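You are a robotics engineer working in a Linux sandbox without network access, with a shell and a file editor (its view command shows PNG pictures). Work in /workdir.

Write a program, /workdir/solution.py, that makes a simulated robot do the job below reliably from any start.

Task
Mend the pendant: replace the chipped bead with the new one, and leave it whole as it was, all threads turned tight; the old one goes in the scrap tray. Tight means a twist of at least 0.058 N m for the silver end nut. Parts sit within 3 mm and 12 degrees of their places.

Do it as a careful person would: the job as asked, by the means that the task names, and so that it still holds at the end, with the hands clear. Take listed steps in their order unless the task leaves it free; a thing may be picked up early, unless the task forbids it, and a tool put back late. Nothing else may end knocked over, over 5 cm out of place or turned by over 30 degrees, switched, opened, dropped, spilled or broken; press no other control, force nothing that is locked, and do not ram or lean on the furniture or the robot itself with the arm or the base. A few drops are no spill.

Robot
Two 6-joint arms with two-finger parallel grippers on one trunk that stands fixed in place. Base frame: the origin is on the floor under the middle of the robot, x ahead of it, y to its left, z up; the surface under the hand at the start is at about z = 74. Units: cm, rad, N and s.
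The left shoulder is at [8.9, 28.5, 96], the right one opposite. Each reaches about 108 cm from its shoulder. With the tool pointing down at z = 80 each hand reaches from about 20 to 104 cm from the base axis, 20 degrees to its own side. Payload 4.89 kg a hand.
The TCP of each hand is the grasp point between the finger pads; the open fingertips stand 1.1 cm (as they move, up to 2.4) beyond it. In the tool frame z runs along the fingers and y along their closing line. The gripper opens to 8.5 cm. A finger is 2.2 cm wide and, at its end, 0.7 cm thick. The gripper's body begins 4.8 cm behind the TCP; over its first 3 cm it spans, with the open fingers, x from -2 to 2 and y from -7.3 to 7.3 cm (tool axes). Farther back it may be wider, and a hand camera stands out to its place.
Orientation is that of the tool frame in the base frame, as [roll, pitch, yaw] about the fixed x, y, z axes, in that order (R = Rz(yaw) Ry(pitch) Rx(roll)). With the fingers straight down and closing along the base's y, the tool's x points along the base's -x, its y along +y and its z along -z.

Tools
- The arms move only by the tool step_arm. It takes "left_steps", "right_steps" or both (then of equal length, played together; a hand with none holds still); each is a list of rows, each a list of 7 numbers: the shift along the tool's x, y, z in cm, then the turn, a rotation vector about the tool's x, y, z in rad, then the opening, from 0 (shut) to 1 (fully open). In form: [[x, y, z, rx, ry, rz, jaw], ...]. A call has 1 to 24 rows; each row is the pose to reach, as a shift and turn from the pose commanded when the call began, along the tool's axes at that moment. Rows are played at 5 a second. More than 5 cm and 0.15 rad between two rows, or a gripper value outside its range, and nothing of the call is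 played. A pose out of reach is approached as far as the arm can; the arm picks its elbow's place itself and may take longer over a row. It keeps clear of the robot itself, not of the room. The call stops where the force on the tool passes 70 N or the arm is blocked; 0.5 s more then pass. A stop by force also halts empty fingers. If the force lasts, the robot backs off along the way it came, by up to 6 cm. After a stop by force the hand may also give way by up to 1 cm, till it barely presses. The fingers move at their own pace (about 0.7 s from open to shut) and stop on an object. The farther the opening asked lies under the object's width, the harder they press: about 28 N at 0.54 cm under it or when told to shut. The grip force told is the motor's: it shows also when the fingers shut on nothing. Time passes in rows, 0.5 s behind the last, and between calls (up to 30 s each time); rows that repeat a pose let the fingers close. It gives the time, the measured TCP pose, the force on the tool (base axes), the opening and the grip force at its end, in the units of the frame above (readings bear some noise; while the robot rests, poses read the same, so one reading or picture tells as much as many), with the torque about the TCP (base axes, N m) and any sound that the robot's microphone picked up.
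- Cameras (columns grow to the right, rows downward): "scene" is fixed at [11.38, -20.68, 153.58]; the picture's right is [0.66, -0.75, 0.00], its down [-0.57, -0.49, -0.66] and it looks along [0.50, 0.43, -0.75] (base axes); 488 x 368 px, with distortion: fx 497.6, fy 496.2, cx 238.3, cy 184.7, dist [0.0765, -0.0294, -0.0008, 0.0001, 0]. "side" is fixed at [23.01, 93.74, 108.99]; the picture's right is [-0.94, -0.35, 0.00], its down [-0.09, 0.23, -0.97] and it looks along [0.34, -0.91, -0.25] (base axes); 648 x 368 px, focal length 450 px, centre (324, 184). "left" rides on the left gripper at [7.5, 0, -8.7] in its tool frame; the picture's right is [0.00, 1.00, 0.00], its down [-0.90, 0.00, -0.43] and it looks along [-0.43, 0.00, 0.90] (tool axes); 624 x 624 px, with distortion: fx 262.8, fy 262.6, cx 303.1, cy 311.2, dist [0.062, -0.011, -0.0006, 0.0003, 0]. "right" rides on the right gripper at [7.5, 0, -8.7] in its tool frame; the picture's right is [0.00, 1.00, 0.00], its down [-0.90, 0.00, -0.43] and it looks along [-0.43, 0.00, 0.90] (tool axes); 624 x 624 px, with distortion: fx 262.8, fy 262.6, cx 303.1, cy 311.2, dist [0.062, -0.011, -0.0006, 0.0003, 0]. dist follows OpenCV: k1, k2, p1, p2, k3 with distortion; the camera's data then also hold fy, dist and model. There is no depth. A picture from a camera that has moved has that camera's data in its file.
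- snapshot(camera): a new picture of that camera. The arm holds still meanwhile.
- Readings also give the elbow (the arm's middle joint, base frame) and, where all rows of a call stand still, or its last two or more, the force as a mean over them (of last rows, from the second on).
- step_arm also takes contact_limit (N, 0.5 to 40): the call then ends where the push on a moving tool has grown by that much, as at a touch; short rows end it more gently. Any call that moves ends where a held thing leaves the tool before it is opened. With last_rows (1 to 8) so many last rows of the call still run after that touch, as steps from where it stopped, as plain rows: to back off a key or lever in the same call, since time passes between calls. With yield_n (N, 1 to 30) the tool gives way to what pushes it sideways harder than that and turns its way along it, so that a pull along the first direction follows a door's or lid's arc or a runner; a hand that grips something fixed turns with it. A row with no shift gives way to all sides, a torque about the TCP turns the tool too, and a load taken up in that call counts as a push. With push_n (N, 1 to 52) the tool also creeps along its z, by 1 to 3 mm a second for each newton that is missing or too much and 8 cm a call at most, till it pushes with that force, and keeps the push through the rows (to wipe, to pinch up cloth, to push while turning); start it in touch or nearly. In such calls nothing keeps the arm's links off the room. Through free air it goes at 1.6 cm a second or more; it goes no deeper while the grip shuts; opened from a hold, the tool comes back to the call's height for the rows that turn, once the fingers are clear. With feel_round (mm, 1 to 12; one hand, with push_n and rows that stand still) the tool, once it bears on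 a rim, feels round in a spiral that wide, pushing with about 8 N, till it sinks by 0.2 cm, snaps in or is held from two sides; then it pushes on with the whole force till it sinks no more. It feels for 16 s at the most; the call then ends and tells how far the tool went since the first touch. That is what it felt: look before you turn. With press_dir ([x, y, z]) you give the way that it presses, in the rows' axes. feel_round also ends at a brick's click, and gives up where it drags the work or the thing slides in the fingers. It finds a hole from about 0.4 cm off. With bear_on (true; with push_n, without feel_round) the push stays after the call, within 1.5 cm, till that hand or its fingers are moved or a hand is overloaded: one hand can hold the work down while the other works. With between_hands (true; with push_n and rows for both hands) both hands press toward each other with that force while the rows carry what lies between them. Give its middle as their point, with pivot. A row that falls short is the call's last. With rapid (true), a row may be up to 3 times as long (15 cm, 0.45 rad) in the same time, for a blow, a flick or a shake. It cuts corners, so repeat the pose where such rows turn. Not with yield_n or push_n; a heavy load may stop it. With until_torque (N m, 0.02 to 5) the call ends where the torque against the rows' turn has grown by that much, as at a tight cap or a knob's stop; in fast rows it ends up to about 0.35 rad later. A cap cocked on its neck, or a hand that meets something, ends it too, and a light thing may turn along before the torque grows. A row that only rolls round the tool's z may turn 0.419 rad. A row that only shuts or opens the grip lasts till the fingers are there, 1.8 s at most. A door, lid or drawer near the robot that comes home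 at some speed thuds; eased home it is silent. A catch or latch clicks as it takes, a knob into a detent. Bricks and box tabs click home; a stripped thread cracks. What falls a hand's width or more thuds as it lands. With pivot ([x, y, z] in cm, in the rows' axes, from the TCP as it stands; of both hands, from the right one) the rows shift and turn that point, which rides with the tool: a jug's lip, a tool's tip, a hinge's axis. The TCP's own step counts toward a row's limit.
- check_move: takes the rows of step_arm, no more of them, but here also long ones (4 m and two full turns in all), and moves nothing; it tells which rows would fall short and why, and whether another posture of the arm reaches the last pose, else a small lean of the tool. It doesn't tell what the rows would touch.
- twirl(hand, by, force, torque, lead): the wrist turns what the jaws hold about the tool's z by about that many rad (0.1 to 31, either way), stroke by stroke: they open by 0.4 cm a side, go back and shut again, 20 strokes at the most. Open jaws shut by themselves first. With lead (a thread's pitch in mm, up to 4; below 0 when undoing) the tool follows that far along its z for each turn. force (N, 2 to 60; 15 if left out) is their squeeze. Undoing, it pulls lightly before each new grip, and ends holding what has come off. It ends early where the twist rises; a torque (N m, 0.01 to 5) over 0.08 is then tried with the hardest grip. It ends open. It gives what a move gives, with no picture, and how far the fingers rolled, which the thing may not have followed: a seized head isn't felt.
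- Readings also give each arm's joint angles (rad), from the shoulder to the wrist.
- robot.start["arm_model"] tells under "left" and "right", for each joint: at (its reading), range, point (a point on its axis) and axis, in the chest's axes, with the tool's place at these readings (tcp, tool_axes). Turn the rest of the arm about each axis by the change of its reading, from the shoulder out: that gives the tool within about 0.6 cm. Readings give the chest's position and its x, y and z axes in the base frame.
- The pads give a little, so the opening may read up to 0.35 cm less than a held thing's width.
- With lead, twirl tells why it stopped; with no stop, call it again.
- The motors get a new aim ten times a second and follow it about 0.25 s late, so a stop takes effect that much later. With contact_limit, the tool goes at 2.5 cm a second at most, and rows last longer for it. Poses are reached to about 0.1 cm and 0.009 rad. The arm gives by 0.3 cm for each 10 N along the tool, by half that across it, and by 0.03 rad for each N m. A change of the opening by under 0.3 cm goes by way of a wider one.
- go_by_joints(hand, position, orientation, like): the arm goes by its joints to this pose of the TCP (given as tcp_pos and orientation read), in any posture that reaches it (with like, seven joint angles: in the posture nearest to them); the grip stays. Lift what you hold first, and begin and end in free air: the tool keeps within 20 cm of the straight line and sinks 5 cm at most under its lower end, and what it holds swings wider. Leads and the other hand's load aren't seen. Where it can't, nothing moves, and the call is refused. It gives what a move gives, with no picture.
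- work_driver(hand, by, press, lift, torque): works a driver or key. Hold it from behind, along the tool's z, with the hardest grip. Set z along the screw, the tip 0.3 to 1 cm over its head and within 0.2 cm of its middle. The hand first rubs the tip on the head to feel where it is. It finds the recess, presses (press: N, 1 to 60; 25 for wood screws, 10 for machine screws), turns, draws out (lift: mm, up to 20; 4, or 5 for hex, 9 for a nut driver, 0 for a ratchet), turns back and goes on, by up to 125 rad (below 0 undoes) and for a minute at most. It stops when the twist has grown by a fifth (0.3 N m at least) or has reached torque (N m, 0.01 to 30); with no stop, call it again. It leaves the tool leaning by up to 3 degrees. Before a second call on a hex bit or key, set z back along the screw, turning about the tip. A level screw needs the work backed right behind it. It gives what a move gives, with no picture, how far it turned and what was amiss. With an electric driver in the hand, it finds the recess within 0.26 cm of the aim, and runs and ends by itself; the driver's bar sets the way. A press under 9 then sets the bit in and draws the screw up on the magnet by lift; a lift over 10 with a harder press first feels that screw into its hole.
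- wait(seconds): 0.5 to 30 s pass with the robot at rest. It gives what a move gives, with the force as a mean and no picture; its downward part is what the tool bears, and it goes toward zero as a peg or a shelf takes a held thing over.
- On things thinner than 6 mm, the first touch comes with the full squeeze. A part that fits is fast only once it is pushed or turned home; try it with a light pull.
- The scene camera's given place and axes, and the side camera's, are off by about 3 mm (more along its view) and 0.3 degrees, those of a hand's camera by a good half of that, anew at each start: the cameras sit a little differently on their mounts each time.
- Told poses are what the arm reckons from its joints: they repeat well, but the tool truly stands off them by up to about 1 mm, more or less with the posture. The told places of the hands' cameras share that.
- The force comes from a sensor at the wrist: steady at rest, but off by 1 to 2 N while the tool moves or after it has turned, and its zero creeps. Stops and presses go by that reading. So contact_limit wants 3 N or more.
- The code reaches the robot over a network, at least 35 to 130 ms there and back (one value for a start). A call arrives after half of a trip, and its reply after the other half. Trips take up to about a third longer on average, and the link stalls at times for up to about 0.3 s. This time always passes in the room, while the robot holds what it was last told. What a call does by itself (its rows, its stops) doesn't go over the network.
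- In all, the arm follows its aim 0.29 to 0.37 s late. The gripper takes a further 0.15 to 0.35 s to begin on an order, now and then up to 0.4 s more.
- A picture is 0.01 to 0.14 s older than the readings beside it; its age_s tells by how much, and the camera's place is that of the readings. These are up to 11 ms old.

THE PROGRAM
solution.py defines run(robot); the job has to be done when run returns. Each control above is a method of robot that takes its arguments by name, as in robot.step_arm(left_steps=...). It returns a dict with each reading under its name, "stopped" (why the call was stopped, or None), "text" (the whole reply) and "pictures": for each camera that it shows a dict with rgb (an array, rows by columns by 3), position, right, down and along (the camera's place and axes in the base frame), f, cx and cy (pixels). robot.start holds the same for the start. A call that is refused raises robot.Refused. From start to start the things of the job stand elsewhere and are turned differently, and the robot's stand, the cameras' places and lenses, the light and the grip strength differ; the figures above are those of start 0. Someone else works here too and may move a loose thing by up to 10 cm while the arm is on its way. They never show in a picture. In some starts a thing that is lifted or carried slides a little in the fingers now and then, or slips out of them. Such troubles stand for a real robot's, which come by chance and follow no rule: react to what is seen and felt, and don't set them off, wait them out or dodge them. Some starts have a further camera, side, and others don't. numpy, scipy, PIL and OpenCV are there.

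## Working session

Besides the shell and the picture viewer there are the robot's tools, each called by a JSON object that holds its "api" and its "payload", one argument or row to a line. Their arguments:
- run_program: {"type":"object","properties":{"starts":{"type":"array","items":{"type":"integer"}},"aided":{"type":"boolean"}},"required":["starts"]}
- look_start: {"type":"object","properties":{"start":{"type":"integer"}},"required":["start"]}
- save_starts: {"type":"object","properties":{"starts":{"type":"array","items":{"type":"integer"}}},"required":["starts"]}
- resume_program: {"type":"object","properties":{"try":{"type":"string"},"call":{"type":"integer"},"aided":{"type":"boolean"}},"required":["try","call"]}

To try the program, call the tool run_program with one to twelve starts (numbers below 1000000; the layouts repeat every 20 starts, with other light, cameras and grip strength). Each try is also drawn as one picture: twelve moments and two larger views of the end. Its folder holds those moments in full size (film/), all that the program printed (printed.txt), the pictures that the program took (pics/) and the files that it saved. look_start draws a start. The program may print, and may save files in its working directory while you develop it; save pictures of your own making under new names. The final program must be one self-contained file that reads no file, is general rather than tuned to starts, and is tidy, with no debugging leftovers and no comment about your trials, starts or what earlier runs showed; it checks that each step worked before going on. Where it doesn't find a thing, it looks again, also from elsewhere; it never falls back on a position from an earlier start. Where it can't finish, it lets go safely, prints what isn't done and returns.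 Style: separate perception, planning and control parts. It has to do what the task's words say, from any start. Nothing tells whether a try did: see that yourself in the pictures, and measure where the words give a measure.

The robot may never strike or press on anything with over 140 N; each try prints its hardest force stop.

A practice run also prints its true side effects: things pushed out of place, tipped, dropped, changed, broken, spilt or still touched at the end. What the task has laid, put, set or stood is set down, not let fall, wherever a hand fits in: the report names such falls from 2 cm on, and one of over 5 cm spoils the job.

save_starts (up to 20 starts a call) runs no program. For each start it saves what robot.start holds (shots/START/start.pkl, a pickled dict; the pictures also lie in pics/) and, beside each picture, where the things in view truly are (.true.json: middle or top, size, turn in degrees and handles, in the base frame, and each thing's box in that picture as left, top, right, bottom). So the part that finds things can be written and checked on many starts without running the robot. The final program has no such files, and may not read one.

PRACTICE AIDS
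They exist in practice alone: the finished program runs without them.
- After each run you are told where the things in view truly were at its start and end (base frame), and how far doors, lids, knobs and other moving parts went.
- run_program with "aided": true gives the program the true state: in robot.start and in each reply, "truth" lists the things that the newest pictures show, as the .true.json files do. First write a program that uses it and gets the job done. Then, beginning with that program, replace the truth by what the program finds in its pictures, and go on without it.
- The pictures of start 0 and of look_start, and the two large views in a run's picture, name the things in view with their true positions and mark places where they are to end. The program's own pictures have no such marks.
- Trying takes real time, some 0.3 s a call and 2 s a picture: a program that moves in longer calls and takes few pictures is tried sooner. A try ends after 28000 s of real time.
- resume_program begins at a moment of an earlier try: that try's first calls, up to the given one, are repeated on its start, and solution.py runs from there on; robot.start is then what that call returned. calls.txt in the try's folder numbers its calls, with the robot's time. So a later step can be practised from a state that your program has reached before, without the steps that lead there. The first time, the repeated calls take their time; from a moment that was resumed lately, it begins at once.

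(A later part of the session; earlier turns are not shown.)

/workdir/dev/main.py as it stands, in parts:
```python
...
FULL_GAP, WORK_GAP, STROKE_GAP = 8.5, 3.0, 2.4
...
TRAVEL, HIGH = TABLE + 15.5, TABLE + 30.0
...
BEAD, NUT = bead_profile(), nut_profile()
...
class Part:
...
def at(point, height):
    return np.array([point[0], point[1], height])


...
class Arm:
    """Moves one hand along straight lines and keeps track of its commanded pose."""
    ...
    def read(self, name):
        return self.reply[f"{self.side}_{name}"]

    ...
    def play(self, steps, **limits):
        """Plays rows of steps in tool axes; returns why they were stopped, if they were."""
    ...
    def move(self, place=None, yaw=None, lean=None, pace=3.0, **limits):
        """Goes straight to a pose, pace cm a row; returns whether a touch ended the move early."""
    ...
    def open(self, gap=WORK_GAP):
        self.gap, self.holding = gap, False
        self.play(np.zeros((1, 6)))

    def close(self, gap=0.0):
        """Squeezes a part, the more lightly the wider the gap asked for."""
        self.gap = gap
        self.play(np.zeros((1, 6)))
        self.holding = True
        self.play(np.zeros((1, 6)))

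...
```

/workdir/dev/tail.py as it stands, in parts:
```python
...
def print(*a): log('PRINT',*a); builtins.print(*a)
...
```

{"api": "run_program", "payload": {
  "starts": [100,101,102,103,104,105,106,107,108,109]
}}

```text
start 100: the program ran to its end; ended at 489 s after 248 calls; force stops 0; side effects: none; picture: runs/028_start100/film.png
truly, at the start (base frame, cm): red bead middle [51.0, 16.0, 78.5], turned -90.0 degrees; orange bead middle [51.0, 16.0, 79.8], turned -90.0 degrees; green bead middle [51.0, 16.0, 81.1], turned -90.0 degrees; new bead middle [53.3, 46.3, 74.6], turned -14.0 degrees; purple bead middle [51.0, 16.0, 83.7], turned -90.0 degrees; silver end nut middle [51.0, 16.0, 85.2], turned -90.0 degrees; chipped bead middle [51.0, 16.0, 82.4], turned -90.0 degrees; barp scrap top [47.2, 7.1, 74.4], turned -38.0 degrees; pendant bar middle [51.0, 16.0, 80.5], turned -90.0 degrees; scrap tray middle [47.2, 7.1, 75.1], turned -38.0 degrees; bead board middle [50.0, 33.0, 75.0], turned -90.0 degrees; leaflet middle [82.4, 20.9, 87.3], turned -94.0 degrees; red carnelian stone middle [53.0, 67.0, 74.8], turned -90.0 degrees; ring mandrel middle [90.0, 55.0, 82.6], turned -90.0 degrees; purple amethyst stone middle [45.0, 67.0, 74.7], turned -90.0 degrees; teal turquoise stone middle [59.0, 73.0, 74.7], turned -90.0 degrees
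truly, at the end (base frame, cm): red bead middle [51.0, 16.0, 78.5], turned -89.0 degrees; orange bead middle [51.0, 16.0, 79.8], turned -89.0 degrees; green bead middle [51.0, 16.0, 81.1], turned -90.0 degrees; new bead middle [51.0, 16.0, 82.4], turned 6.0 degrees; purple bead middle [51.0, 16.0, 83.7], turned -68.0 degrees; silver end nut middle [51.0, 16.0, 85.2], turned 42.0 degrees; chipped bead middle [47.2, 7.2, 75.0], turned -53.0 degrees; barp scrap top [47.2, 7.1, 74.4], turned -38.0 degrees; pendant bar middle [51.0, 16.0, 80.5], turned -89.0 degrees; scrap tray middle [47.2, 7.1, 75.1], turned -38.0 degrees; bead board middle [50.0, 33.0, 75.0], turned -90.0 degrees; leaflet middle [82.4, 20.9, 87.3], turned -94.0 degrees
The pendant is mended and the chipped bead is in the scrap tray.

start 101: the program ran to its end; ended at 518 s after 274 calls; force stops 0; side effects: none; picture: runs/028_start101/film.png
truly, at the start (base frame, cm): red bead middle [51.0, 11.0, 78.5], turned -90.0 degrees; orange bead middle [51.0, 11.0, 79.8], turned -90.0 degrees; green bead middle [51.0, 11.0, 81.1], turned -90.0 degrees; new bead middle [53.4, 5.3, 74.6], turned 126.0 degrees; purple bead middle [51.0, 11.0, 83.7], turned -90.0 degrees; silver end nut middle [51.0, 11.0, 85.2], turned -90.0 degrees; chipped bead middle [51.0, 11.0, 82.4], turned -90.0 degrees; barp scrap top [50.0, -8.0, 74.4], turned -90.0 degrees; leaflet middle [74.6, 22.3, 87.3], turned -108.0 degrees; scrap tray middle [50.0, -8.0, 75.1], turned -90.0 degrees; bead board middle [50.0, 28.0, 75.0], turned -90.0 degrees
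truly, at the end (base frame, cm): red bead middle [51.0, 11.0, 78.5], turned -90.0 degrees; orange bead middle [51.0, 11.0, 79.8], turned -90.0 degrees; green bead middle [51.0, 11.0, 81.1], turned -90.0 degrees; new bead middle [51.0, 11.0, 82.4], turned 136.0 degrees; purple bead middle [51.0, 11.0, 83.7], turned -90.0 degrees; silver end nut middle [51.0, 11.0, 85.2], turned 54.0 degrees; chipped bead middle [49.8, -7.9, 75.0], turned -88.0 degrees; barp scrap top [50.0, -8.0, 74.4], turned -90.0 degrees; scrap tray middle [50.0, -8.0, 75.1], turned -90.0 degrees; pendant bar middle [51.0, 11.0, 80.5], turned -90.0 degrees; leaflet middle [74.6, 22.3, 87.3], turned -108.0 degrees
The pendant is mended and the chipped bead is in the scrap tray.

start 102: the program ran to its end; ended at 468 s after 248 calls; force stops 0; side effects: none; picture: runs/028_start102/film.png
truly, at the start (base frame, cm): red bead middle [41.0, 21.0, 78.5], turned -90.0 degrees; orange bead middle [41.0, 21.0, 79.8], turned -90.0 degrees; green bead middle [41.0, 21.0, 81.1], turned -90.0 degrees; new bead middle [48.2, 16.9, 74.6], turned 81.0 degrees; purple bead middle [41.0, 21.0, 83.7], turned -90.0 degrees; silver end nut middle [41.0, 21.0, 85.2], turned -90.0 degrees; chipped bead middle [41.0, 21.0, 82.4], turned -90.0 degrees; barp scrap top [40.0, 2.0, 74.4], turned -90.0 degrees; leaflet middle [62.8, 16.0, 87.3], turned -91.0 degrees; red carnelian stone middle [43.0, 72.0, 74.8], turned -90.0 degrees; bead board middle [40.0, 38.0, 75.0], turned -90.0 degrees; purple amethyst stone middle [35.0, 72.0, 74.7], turned -90.0 degrees; scrap tray middle [40.0, 2.0, 75.1], turned -90.0 degrees; green malachite stone middle [37.0, 78.0, 74.6], turned -90.0 degrees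; teal turquoise stone middle [49.0, 78.0, 74.7], turned -90.0 degrees; pendant bar middle [41.0, 21.0, 80.5], turned -90.0 degrees
truly, at the end (base frame, cm): red bead middle [41.0, 21.0, 78.5], turned -91.0 degrees; orange bead middle [41.0, 21.0, 79.8], turned -91.0 degrees; green bead middle [41.0, 21.0, 81.1], turned -91.0 degrees; new bead middle [41.0, 21.0, 82.4], turned 67.0 degrees; purple bead middle [41.0, 21.0, 83.7], turned -91.0 degrees; silver end nut middle [41.0, 21.0, 85.2], turned 45.0 degrees; chipped bead middle [40.0, 2.1, 75.0], turned -87.0 degrees; barp scrap top [40.0, 2.0, 74.4], turned -90.0 degrees; scrap tray middle [40.0, 2.0, 75.1], turned -90.0 degrees; pendant bar middle [41.0, 21.0, 80.5], turned -91.0 degrees; leaflet middle [62.8, 16.0, 87.3], turned -91.0 degrees
The pendant is mended and the chipped bead is in the scrap tray.

start 103: the program ran to its end; ended at 494 s after 253 calls; force stops 0; side effects: none; picture: runs/028_start103/film.png
truly, at the start (base frame, cm): red bead middle [51.0, 11.0, 78.5], turned -90.0 degrees; orange bead middle [51.0, 11.0, 79.8], turned -90.0 degrees; green bead middle [51.0, 11.0, 81.1], turned -90.0 degrees; new bead middle [59.0, 35.1, 74.6], turned 110.0 degrees; purple bead middle [51.0, 11.0, 83.7], turned -90.0 degrees; silver end nut middle [51.0, 11.0, 85.2], turned -90.0 degrees; chipped bead middle [51.0, 11.0, 82.4], turned -90.0 degrees; barp scrap top [50.0, -8.0, 74.4], turned -90.0 degrees; leaflet middle [70.4, -2.4, 87.3], turned -103.0 degrees; scrap tray middle [50.0, -8.0, 75.1], turned -90.0 degrees; bead board middle [50.0, 28.0, 75.0], turned -90.0 degrees
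truly, at the end (base frame, cm): red bead middle [51.0, 11.0, 78.5], turned -90.0 degrees; orange bead middle [51.0, 11.0, 79.8], turned -90.0 degrees; green bead middle [51.0, 11.0, 81.1], turned -90.0 degrees; new bead middle [51.0, 11.0, 82.4], turned 107.0 degrees; purple bead middle [51.0, 11.0, 83.7], turned -90.0 degrees; silver end nut middle [51.0, 11.0, 85.2], turned 51.0 degrees; chipped bead middle [50.1, -8.0, 75.0], turned -87.0 degrees; barp scrap top [50.0, -8.0, 74.4], turned -90.0 degrees; scrap tray middle [50.0, -8.0, 75.1], turned -90.0 degrees; leaflet middle [70.4, -2.4, 87.3], turned -103.0 degrees; pendant bar middle [51.0, 11.0, 80.5], turned -91.0 degrees
The pendant is mended and the chipped bead is in the scrap tray.

start 104: the program ran to its end; ended at 471 s after 248 calls; force stops 0; side effects: none; picture: runs/028_start104/film.png
truly, at the start (base frame, cm): red bead middle [46.0, 1.0, 78.5], turned -90.0 degrees; orange bead middle [46.0, 1.0, 79.8], turned -90.0 degrees; green bead middle [46.0, 1.0, 81.1], turned -90.0 degrees; new bead middle [51.8, 11.3, 74.6], turned 2.0 degrees; purple bead middle [46.0, 1.0, 83.7], turned -90.0 degrees; silver end nut middle [46.0, 1.0, 85.2], turned -90.0 degrees; chipped bead middle [46.0, 1.0, 82.4], turned -90.0 degrees; barp scrap top [51.4, -7.3, 74.4], turned 17.0 degrees; ring mandrel middle [85.0, 40.0, 82.6], turned -90.0 degrees; leaflet middle [76.2, 0.3, 87.3], turned -110.0 degrees; bead board middle [45.0, 18.0, 75.0], turned -90.0 degrees; silver wire spool middle [87.0, -30.0, 75.3], turned 90.0 degrees; red carnelian stone middle [48.0, 52.0, 74.8], turned -90.0 degrees; teal turquoise stone middle [54.0, 58.0, 74.7], turned -90.0 degrees; pendant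 bar middle [46.0, 1.0, 80.5], turned -90.0 degrees; scrap tray middle [51.4, -7.3, 75.1], turned 17.0 degrees
truly, at the end (base frame, cm): red bead middle [46.0, 1.0, 78.5], turned -89.0 degrees; orange bead middle [46.0, 1.0, 79.8], turned -89.0 degrees; green bead middle [46.0, 1.0, 81.1], turned -90.0 degrees; new bead middle [46.0, 1.0, 82.4], turned -2.0 degrees; purple bead middle [46.0, 1.0, 83.7], turned -90.0 degrees; silver end nut middle [46.0, 1.0, 85.2], turned 53.0 degrees; chipped bead middle [51.4, -7.3, 75.0], turned -179.0 degrees; barp scrap top [51.4, -7.3, 74.4], turned 17.0 degrees; scrap tray middle [51.4, -7.3, 75.1], turned 17.0 degrees; leaflet middle [76.2, 0.3, 87.3], turned -110.0 degrees; bead board middle [45.0, 18.0, 75.0], turned -90.0 degrees
The pendant is mended and the chipped bead is in the scrap tray.

start 105: the program ran to its end; ended at 473 s after 247 calls; force stops 0; side effects: none; picture: runs/028_start105/film.png
truly, at the start (base frame, cm): red bead middle [51.0, 6.0, 78.5], turned -90.0 degrees; orange bead middle [51.0, 6.0, 79.8], turned -90.0 degrees; green bead middle [51.0, 6.0, 81.1], turned -90.0 degrees; new bead middle [56.0, 17.7, 74.6], turned -148.0 degrees; purple bead middle [51.0, 6.0, 83.7], turned -90.0 degrees; silver end nut middle [51.0, 6.0, 85.2], turned -90.0 degrees; chipped bead middle [51.0, 6.0, 82.4], turned -90.0 degrees; barp scrap top [48.8, -3.2, 74.4], turned -21.0 degrees; ring mandrel middle [90.0, 45.0, 82.6], turned -90.0 degrees; leaflet middle [81.5, 16.3, 87.3], turned -103.0 degrees; red carnelian stone middle [53.0, 57.0, 74.8], turned -90.0 degrees; teal turquoise stone middle [59.0, 63.0, 74.7], turned -90.0 degrees; bead board middle [50.0,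 23.0, 75.0], turned -90.0 degrees; scrap tray middle [48.8, -3.2, 75.1], turned -21.0 degrees; pendant bar middle [51.0, 6.0, 80.5], turned -90.0 degrees; purple amethyst stone middle [45.0, 57.0, 74.7], turned -90.0 degrees
truly, at the end (base frame, cm): red bead middle [51.0, 6.0, 78.5], turned -90.0 degrees; orange bead middle [51.0, 6.0, 79.8], turned -90.0 degrees; green bead middle [51.0, 6.0, 81.1], turned -90.0 degrees; new bead middle [51.0, 6.0, 82.4], turned -149.0 degrees; purple bead middle [51.0, 6.0, 83.7], turned -90.0 degrees; silver end nut middle [51.0, 6.0, 85.2], turned 49.0 degrees; chipped bead middle [48.8, -3.2, 75.0], turned -41.0 degrees; barp scrap top [48.8, -3.2, 74.4], turned -21.0 degrees; pendant bar middle [51.0, 6.0, 80.5], turned -90.0 degrees; scrap tray middle [48.8, -3.2, 75.1], turned -21.0 degrees; bead board middle [50.0, 23.0, 75.0], turned -90.0 degrees; leaflet middle [81.5, 16.3, 87.3], turned -103.0 degrees
The pendant is mended and the chipped bead is in the scrap tray.

start 106: the program ran to its end; ended at 458 s after 247 calls; force stops 0; side effects: none; picture: runs/028_start106/film.png
truly, at the start (base frame, cm): red bead middle [51.0, 21.0, 78.5], turned -90.0 degrees; orange bead middle [51.0, 21.0, 79.8], turned -90.0 degrees; green bead middle [51.0, 21.0, 81.1], turned -90.0 degrees; new bead middle [51.8, 13.0, 74.6], turned 119.0 degrees; purple bead middle [51.0, 21.0, 83.7], turned -90.0 degrees; silver end nut middle [51.0, 21.0, 85.2], turned -90.0 degrees; chipped bead middle [51.0, 21.0, 82.4], turned -90.0 degrees; barp scrap top [50.0, 2.0, 74.4], turned -90.0 degrees; scrap tray middle [50.0, 2.0, 75.1], turned -90.0 degrees; bead board middle [50.0, 38.0, 75.0], turned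 -90.0 degrees; pendant bar middle [51.0, 21.0, 80.5], turned -90.0 degrees; leaflet middle [66.9, 31.9, 87.3], turned -90.0 degrees; purple amethyst stone middle [45.0, 72.0, 74.7], turned -90.0 degrees; red carnelian stone middle [53.0, 72.0, 74.8], turned -90.0 degrees; green malachite stone middle [47.0, 78.0, 74.6], turned -90.0 degrees; teal turquoise stone middle [59.0, 78.0, 74.7], turned -90.0 degrees
truly, at the end (base frame, cm): red bead middle [51.0, 21.1, 78.5], turned -92.0 degrees; orange bead middle [51.0, 21.1, 79.8], turned -92.0 degrees; green bead middle [51.0, 21.1, 81.1], turned -92.0 degrees; new bead middle [51.0, 21.0, 82.4], turned 161.0 degrees; purple bead middle [51.0, 21.1, 83.7], turned -91.0 degrees; silver end nut middle [51.0, 21.0, 85.2], turned 52.0 degrees; chipped bead middle [49.8, 2.1, 75.0], turned -88.0 degrees; barp scrap top [50.0, 2.0, 74.4], turned -90.0 degrees; scrap tray middle [50.0, 2.0, 75.1], turned -90.0 degrees; pendant bar middle [51.0, 21.0, 80.5], turned -92.0 degrees; leaflet middle [66.9, 31.9, 87.3], turned -90.0 degrees
The pendant is mended and the chipped bead is in the scrap tray.

start 107: the program ran to its end; ended at 457 s after 247 calls; force stops 0; side effects: none; picture: runs/028_start107/film.png
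truly, at the start (base frame, cm): red bead middle [41.0, 11.0, 78.5], turned -90.0 degrees; orange bead middle [41.0, 11.0, 79.8], turned -90.0 degrees; green bead middle [41.0, 11.0, 81.1], turned -90.0 degrees; new bead middle [47.9, 32.7, 74.6], turned -9.0 degrees; purple bead middle [41.0, 11.0, 83.7], turned -90.0 degrees; silver end nut middle [41.0, 11.0, 85.2], turned -90.0 degrees; chipped bead middle [41.0, 11.0, 82.4], turned -90.0 degrees; barp scrap top [40.0, -8.0, 74.4], turned -90.0 degrees; leaflet middle [68.3, 10.3, 87.3], turned -96.0 degrees; scrap tray middle [40.0, -8.0, 75.1], turned -90.0 degrees; bead board middle [40.0, 28.0, 75.0], turned -90.0 degrees; ring mandrel middle [80.0, 50.0, 82.6], turned -90.0 degrees
truly, at the end (base frame, cm): red bead middle [41.0, 10.9, 78.5], turned -89.0 degrees; orange bead middle [41.0, 10.9, 79.8], turned -89.0 degrees; green bead middle [41.0, 10.9, 81.1], turned -90.0 degrees; new bead middle [41.0, 10.9, 82.4], turned -10.0 degrees; purple bead middle [41.0, 10.9, 83.7], turned -91.0 degrees; silver end nut middle [41.0, 11.0, 85.2], turned 58.0 degrees; chipped bead middle [39.8, -8.1, 75.0], turned -87.0 degrees; barp scrap top [40.0, -8.0, 74.4], turned -90.0 degrees; scrap tray middle [40.0, -8.0, 75.1], turned -90.0 degrees; pendant bar middle [41.0, 11.0, 80.5], turned -91.0 degrees; leaflet middle [68.3, 10.3, 87.3], turned -96.0 degrees
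The pendant is mended and the chipped bead is in the scrap tray.

start 108: the program ran to its end; ended at 718 s after 395 calls; force stops 0; side effects: none; picture: runs/028_start108/film.png
truly, at the start (base frame, cm): red bead middle [41.0, 6.0, 78.5], turned -90.0 degrees; orange bead middle [41.0, 6.0, 79.8], turned -90.0 degrees; green bead middle [41.0, 6.0, 81.1], turned -90.0 degrees; new bead middle [40.4, -2.1, 74.6], turned 19.0 degrees; purple bead middle [41.0, 6.0, 83.7], turned -90.0 degrees; silver end nut middle [41.0, 6.0, 85.2], turned -90.0 degrees; chipped bead middle [41.0, 6.0, 82.4], turned -90.0 degrees; barp scrap top [40.0, -13.0, 74.4], turned -90.0 degrees; leaflet middle [63.8, -2.5, 87.3], turned -90.0 degrees; scrap tray middle [40.0, -13.0, 75.1], turned -90.0 degrees; bead board middle [40.0, 23.0, 75.0], turned -90.0 degrees; pendant bar middle [41.0, 6.0, 80.5], turned -90.0 degrees; red carnelian stone middle [43.0, 57.0, 74.8], turned -90.0 degrees; ring mandrel middle [80.0, 45.0, 82.6], turned -90.0 degrees; silver wire spool middle [82.0, -25.0, 75.3], turned 90.0 degrees; purple amethyst stone middle [35.0, 57.0, 74.7], turned -90.0 degrees
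truly, at the end (base frame, cm): red bead middle [41.0, 6.0, 78.5], turned -90.0 degrees; orange bead middle [41.0, 6.0, 79.8], turned -90.0 degrees; green bead middle [41.0, 6.0, 81.1], turned -90.0 degrees; new bead middle [41.0, 6.0, 82.4], turned 2.0 degrees; purple bead middle [41.0, 6.0, 83.7], turned -74.0 degrees; silver end nut middle [41.0, 6.0, 85.2], turned 137.0 degrees; chipped bead middle [40.0, -13.1, 75.0], turned -67.0 degrees; barp scrap top [40.0, -13.0, 74.4], turned -90.0 degrees; scrap tray middle [40.0, -13.0, 75.1], turned -90.0 degrees; pendant bar middle [41.0, 6.0, 80.5], turned -90.0 degrees; leaflet middle [63.8, -2.5, 87.3], turned -90.0 degrees
The end nut is not in the fingers; looking for it.
The purple bead is not in the fingers; looking for it.
The end nut is not in the fingers; looking for it.
The pendant is mended and the chipped bead is in the scrap tray.

start 109: the program ran to its end; ended at 471 s after 248 calls; force stops 0; side effects: none; picture: runs/028_start109/film.png
truly, at the start (base frame, cm): red bead middle [41.0, 11.0, 78.5], turned -90.0 degrees; orange bead middle [41.0, 11.0, 79.8], turned -90.0 degrees; green bead middle [41.0, 11.0, 81.1], turned -90.0 degrees; new bead middle [35.0, 8.9, 74.6], turned -63.0 degrees; purple bead middle [41.0, 11.0, 83.7], turned -90.0 degrees; silver end nut middle [41.0, 11.0, 85.2], turned -90.0 degrees; chipped bead middle [41.0, 11.0, 82.4], turned -90.0 degrees; barp scrap top [40.0, -8.0, 74.4], turned -90.0 degrees; leaflet middle [62.0, 22.7, 87.3], turned -82.0 degrees; bead board middle [40.0, 28.0, 75.0], turned -90.0 degrees; pendant bar middle [41.0, 11.0, 80.5], turned -90.0 degrees; scrap tray middle [40.0, -8.0, 75.1], turned -90.0 degrees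; red carnelian stone middle [43.0, 62.0, 74.8], turned -90.0 degrees; purple amethyst stone middle [35.0, 62.0, 74.7], turned -90.0 degrees; ring mandrel middle [80.0, 50.0, 82.6], turned -90.0 degrees; teal turquoise stone middle [49.0, 68.0, 74.7], turned -90.0 degrees
truly, at the end (base frame, cm): red bead middle [41.0, 11.0, 78.5], turned -90.0 degrees; orange bead middle [41.0, 11.0, 79.8], turned -90.0 degrees; green bead middle [41.0, 11.0, 81.1], turned -90.0 degrees; new bead middle [41.0, 10.9, 82.4], turned -76.0 degrees; purple bead middle [41.0, 10.9, 83.7], turned -89.0 degrees; silver end nut middle [41.0, 11.0, 85.2], turned 58.0 degrees; chipped bead middle [39.9, -8.1, 75.0], turned -87.0 degrees; barp scrap top [40.0, -8.0, 74.4], turned -90.0 degrees; scrap tray middle [40.0, -8.0, 75.1], turned -90.0 degrees; pendant bar middle [41.0, 11.0, 80.5], turned -90.0 degrees; leaflet middle [62.0, 22.7, 87.3], turned -82.0 degrees
The pendant is mended and the chipped bead is in the scrap tray.
```

View /workdir/runs/028_start108/film.png

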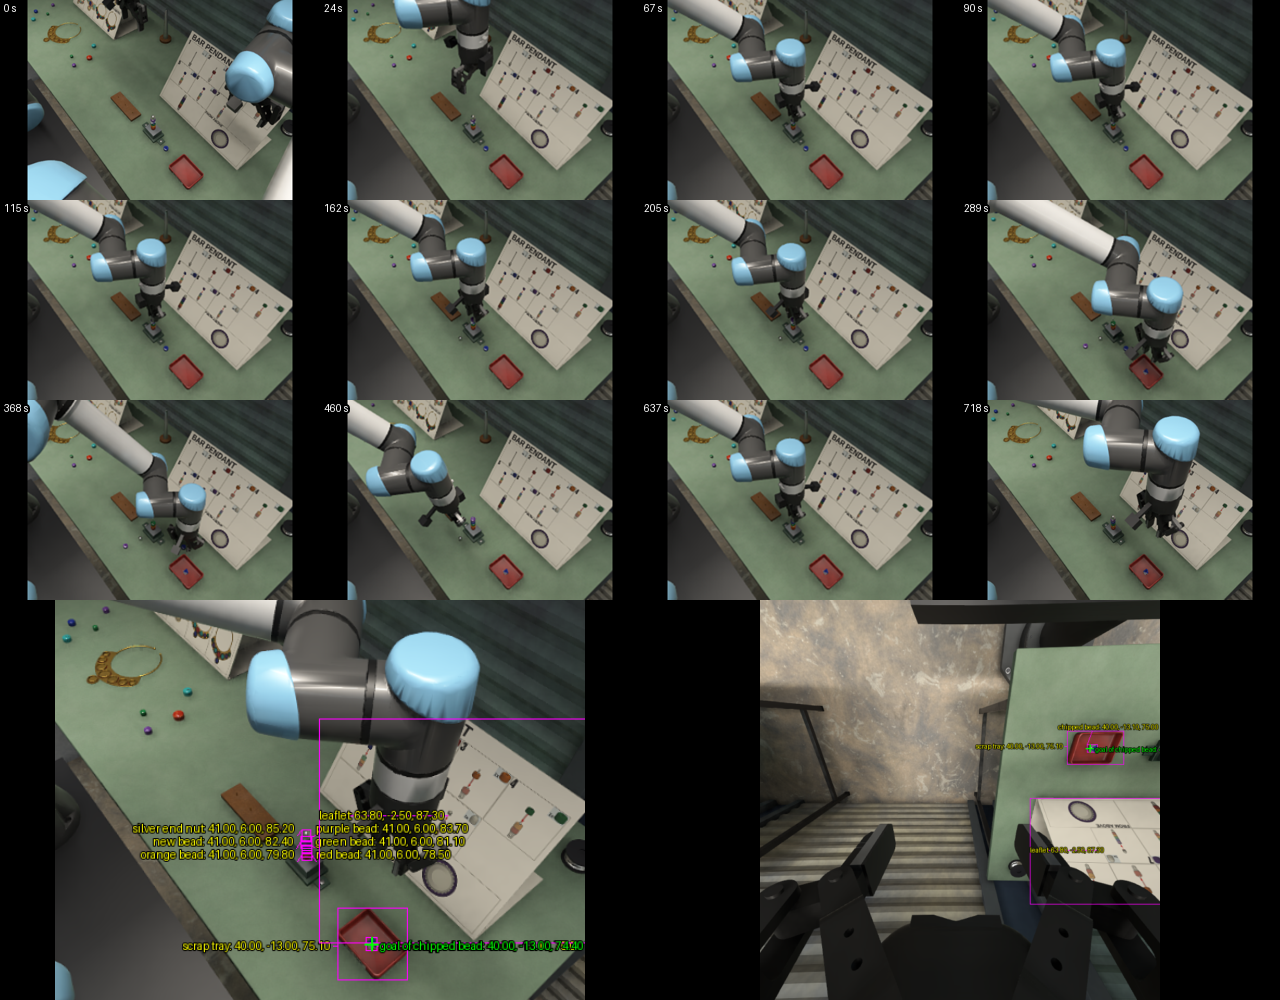

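```bash
cd /workdir/dev; cat x18.py; cat x19.py; cat ../runs/018_*/printed.txt | cut -c1-400 | head -20; cat ../runs/019_*/printed.txt | cut -c1-400 | head -20; for s in 100 104 108; do tail -1 ../runs/028_start$s/calls.txt; grep twirl ../runs/028_start$s/calls.txt; done
```

```text
_run2=run
def run(robot):
    _run2(robot)
    M=ST['M']; A=M.arm; global DROP; DROP=0
    log('END',{k:(t['centre'],t['tilt'],t['yaw']) for k,t in TR.items() if 'bead' in k[-4:] or 'nut' in k})
    if not M.nut.on_rod: return
    M.go_over(M.foot); A.gap=WORK_GAP; M.lower(at(M.foot,M.nut.seat)); A.close()
    out=[]
    for i in range(16):
        A.play(np.array([[0,0,0,0,0,-0.025*(i>0)]]*3)); out.append(A.read('ft_torque')[2])
    A.open(); A.play(np.zeros((3,6))); z=A.read('ft_torque')[2]; M.rise(); M.look()
    print('BREAK',np.round((np.array(out)-z)*1000).astype(int),tru(M.nut)[2])

def run(robot):
    robot=Proxy(robot); M=Mender(robot); A=M.arm; M.get_bearings()
    M.go_over(M.foot); A.gap=WORK_GAP; M.lower(at(M.foot,M.nut.seat))
    def yaw(): M.look(); return int(tru(M.nut)[2])
    def home(): A.open(STROKE_GAP); A.move(at(M.foot,M.nut.seat),0.,0.)
    def loop(steps):
        home(); A.close(); out=[]
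        for d in steps:
            A.play(np.array([[0,0,0,0,0,d]]*3)); out.append(int(round(100*A.read('ft_torque')[2])))
        f=A.read('finger_force'); A.open(STROKE_GAP); A.play(np.zeros((3,6)))
        builtins.print('LOOP',steps[-1],*out,'| open',A.read('ft_torque')[2],'yaw',yaw(),'F',f)
    for k in (dict(force=45,torque=.09),dict(force=45,torque=.09),dict(force=60,torque=.13),dict(force=60,torque=.2)):
        home(); A.twirl(-2.0,force=60); y0=yaw(); home(); t=fmt(A.twirl(8.0,**k)); builtins.print(k['torque'],y0,'->',yaw(),t[16:22],t[-30:])
    loop([0]+[-.07]*18); loop([0]+[.07]*22)
The end nut is not in the fingers; looking for it.
The end nut is not in the fingers; looking for it.
The end nut is not in the fingers; looking for it.
The new bead is not in the fingers; looking for it.
The end nut is not in the fingers; looking for it.
The end nut is not in the fingers; looking for it.
The pendant is mended and the chipped bead is in the scrap tray.
BREAK [  0 -10 -20 -80 -80 -80 -70 -60 -70 -60 -70 -70 -50 -70 -70 -60] 38.0
The chipped bead is not in the fingers; looking for it.
The new bead is not in the fingers; looking for it.
Stopped: the pendant is not upright in its stand. Not done: thread the new bead; thread the purple bead; screw the end nut on tight; see that the chipped bead is still in the tray.
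The purple bead is not in the fingers; looking for it.
The pendant is mended and the chipped bead is in the scrap tray.
BREAK [-10 -10 -40 -60 -70 -80 -70 -70 -80 -70 -70 -60 -60 -70 -50 -60] 93.0
The end nut is not in the fingers; looking for it.
Stopped: the new bead cannot be picked up. Not done: thread the new bead; thread the purple bead; screw the end nut on tight; see that the chipped bead is still in the tray.
The end nut is not in the fingers; looking for it.
The chipped bead is not in the fingers; looking for it.
The new bead is not in the fingers; looking for it.
The end nut is not in the fingers; looking for it.
0.09 24 -> -121 2.286  t rose to the torque asked for
0.09 -7 -> -136 1.868  t rose to the torque asked for
0.13 -29 -> -165 2.129  t rose to the torque asked for
0.2 -68 -> 161 3.56 / t rose to the torque asked for
LOOP -0.07 -2 -7 -13 -8 -7 -8 -16 -23 -24 -22 -22 -18 -15 -9 -5 -9 -15 -20 -24 | open -0.03 yaw 171 F 40.2
LOOP 0.07 -1 -2 2 3 12 17 22 19 18 14 9 5 0 7 11 19 22 21 18 14 9 4 2 | open -0.01 yaw 161 F 39.5
0.09 24 -> -119 2.251  t rose to the torque asked for
0.09 -4 -> -126 1.763  t rose to the torque asked for
0.13 -31 -> -157 3.944  t rose to the torque asked for
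0.2 -109 -> -160 7.994  ers rolled: 7.994 / strokes: 4
LOOP -0.07 2 0 -9 -6 -3 -1 -4 -12 -15 -14 -13 -11 -8 -3 -4 -4 -10 -12 -16 | open -0.02 yaw -151 F 23.6
LOOP 0.07 1 2 3 6 10 15 15 12 8 10 5 4 6 9 14 17 14 12 10 9 4 1 8 | open 0.02 yaw -160 F 23.6
248 489.2 s step_arm
34 68.5 s twirl
235 470.1 s twirl
248 471.3 s step_arm
34 64.0 s twirl
235 452.4 s twirl
395 717.6 s step_arm
33 60.9 s twirl
382 697.4 s twirl
```

```bash
cd /workdir/dev && cat > x29.py <<'E'

def run(robot):
    A=Arm(robot,'left'); T={}
    for c in ('scene','left'):
        for t in robot.snapshot(camera=c)['truth']: T[t['name']]=t
    f=at(T['silver end nut']['centre'],74); nut=Part('n','silver',NUT)
    print({k:t.get('tilt') for k,t in T.items() if k.endswith(('bead','nut'))})
    A.move(at(f,HIGH),0.,0.); A.gap=WORK_GAP; A.move(at(f,TRAVEL)); A.move(at(f,nut.seat),pace=.5,contact_limit=6); A.close()
    out=[]
    for i in range(14):
        A.play(np.array([[0,0,0,0,0,-0.025*(i>0)]]*3)); out.append(A.read('ft_torque')[2])
    A.open(); A.play(np.zeros((3,6))); z=A.read('ft_torque')[2]; A.move(at(f,TRAVEL))
    print('BREAK',np.round((np.array(out)-z)*1000).astype(int))
E
cat main.py x29.py > ../solution.py
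```

```text
(no output)
```

{"api": "resume_program", "payload": {
  "try": "028_start108",
  "call": 395,
  "aided": true
}}

```text
start 108: the program ran to its end; ended at 749 s after 24 calls; force stops 0; side effects: none; picture: runs/029_start108/film.png
truly, at the start (base frame, cm): red bead middle [41.0, 6.0, 78.5], turned -90.0 degrees; orange bead middle [41.0, 6.0, 79.8], turned -90.0 degrees; green bead middle [41.0, 6.0, 81.1], turned -90.0 degrees; new bead middle [40.4, -2.1, 74.6], turned 19.0 degrees; purple bead middle [41.0, 6.0, 83.7], turned -90.0 degrees; silver end nut middle [41.0, 6.0, 85.2], turned -90.0 degrees; chipped bead middle [41.0, 6.0, 82.4], turned -90.0 degrees; barp scrap top [40.0, -13.0, 74.4], turned -90.0 degrees; leaflet middle [63.8, -2.5, 87.3], turned -90.0 degrees; scrap tray middle [40.0, -13.0, 75.1], turned -90.0 degrees; bead board middle [40.0, 23.0, 75.0], turned -90.0 degrees; pendant bar middle [41.0, 6.0, 80.5], turned -90.0 degrees; red carnelian stone middle [43.0, 57.0, 74.8], turned -90.0 degrees; ring mandrel middle [80.0, 45.0, 82.6], turned -90.0 degrees; silver wire spool middle [82.0, -25.0, 75.3], turned 90.0 degrees; purple amethyst stone middle [35.0, 57.0, 74.7], turned -90.0 degrees
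truly, at the end (base frame, cm): red bead middle [41.0, 6.0, 78.5], turned -88.0 degrees; orange bead middle [41.0, 6.0, 79.8], turned -88.0 degrees; green bead middle [41.0, 6.0, 81.1], turned -88.0 degrees; new bead middle [41.0, 6.0, 82.4], turned 4.0 degrees; purple bead middle [41.0, 6.0, 83.7], turned -72.0 degrees; silver end nut middle [41.0, 6.0, 85.2], turned 154.0 degrees; chipped bead middle [40.0, -13.1, 75.0], turned -67.0 degrees; barp scrap top [40.0, -13.0, 74.4], turned -90.0 degrees; bead board middle [40.0, 23.0, 75.0], turned -90.0 degrees; scrap tray middle [40.0, -13.0, 75.1], turned -90.0 degrees; leaflet middle [63.8, -2.5, 87.3], turned -90.0 degrees
{'red bead': 0, 'orange bead': 0, 'green bead': 0, 'new bead': 0, 'purple bead': 0, 'silver end nut': 0, 'chipped bead': 0}
BREAK [ 40  30 -10 -70 -80 -50 -60 -70 -70 -70 -70 -40 -40 -60]
```

{"api": "resume_program", "payload": {
  "try": "028_start109",
  "call": 248,
  "aided": true
}}

```text
start 109: the program ran to its end; ended at 502 s after 24 calls; force stops 0; side effects: none; picture: runs/030_start109/film.png
truly, at the start (base frame, cm): red bead middle [41.0, 11.0, 78.5], turned -90.0 degrees; orange bead middle [41.0, 11.0, 79.8], turned -90.0 degrees; green bead middle [41.0, 11.0, 81.1], turned -90.0 degrees; new bead middle [35.0, 8.9, 74.6], turned -63.0 degrees; purple bead middle [41.0, 11.0, 83.7], turned -90.0 degrees; silver end nut middle [41.0, 11.0, 85.2], turned -90.0 degrees; chipped bead middle [41.0, 11.0, 82.4], turned -90.0 degrees; barp scrap top [40.0, -8.0, 74.4], turned -90.0 degrees; leaflet middle [62.0, 22.7, 87.3], turned -82.0 degrees; bead board middle [40.0, 28.0, 75.0], turned -90.0 degrees; pendant bar middle [41.0, 11.0, 80.5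], turned -90.0 degrees; scrap tray middle [40.0, -8.0, 75.1], turned -90.0 degrees; red carnelian stone middle [43.0, 62.0, 74.8], turned -90.0 degrees; purple amethyst stone middle [35.0, 62.0, 74.7], turned -90.0 degrees; ring mandrel middle [80.0, 50.0, 82.6], turned -90.0 degrees; teal turquoise stone middle [49.0, 68.0, 74.7], turned -90.0 degrees
truly, at the end (base frame, cm): red bead middle [41.0, 11.0, 78.5], turned -88.0 degrees; orange bead middle [41.0, 11.0, 79.8], turned -88.0 degrees; green bead middle [41.0, 11.0, 81.1], turned -88.0 degrees; new bead middle [41.0, 11.0, 82.4], turned -74.0 degrees; purple bead middle [41.0, 10.9, 83.7], turned -86.0 degrees; silver end nut middle [41.0, 11.0, 85.2], turned 75.0 degrees; chipped bead middle [39.9, -8.1, 75.0], turned -87.0 degrees; barp scrap top [40.0, -8.0, 74.4], turned -90.0 degrees; bead board middle [40.0, 28.0, 75.0], turned -90.0 degrees; scrap tray middle [40.0, -8.0, 75.1], turned -90.0 degrees; leaflet middle [62.0, 22.7, 87.3], turned -82.0 degrees
{'red bead': 0, 'orange bead': 0, 'green bead': 0, 'new bead': 0, 'purple bead': 0, 'silver end nut': 0, 'chipped bead': 0}
BREAK [   0  -20  -70 -100 -110 -100 -100  -90  -80  -80  -60  -70  -60  -60]
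```

```bash
cd /workdir && cp dev/main.py solution.py && cmp solution.py runs/028_start100/solution.py && echo restored
```

```text
restored
```

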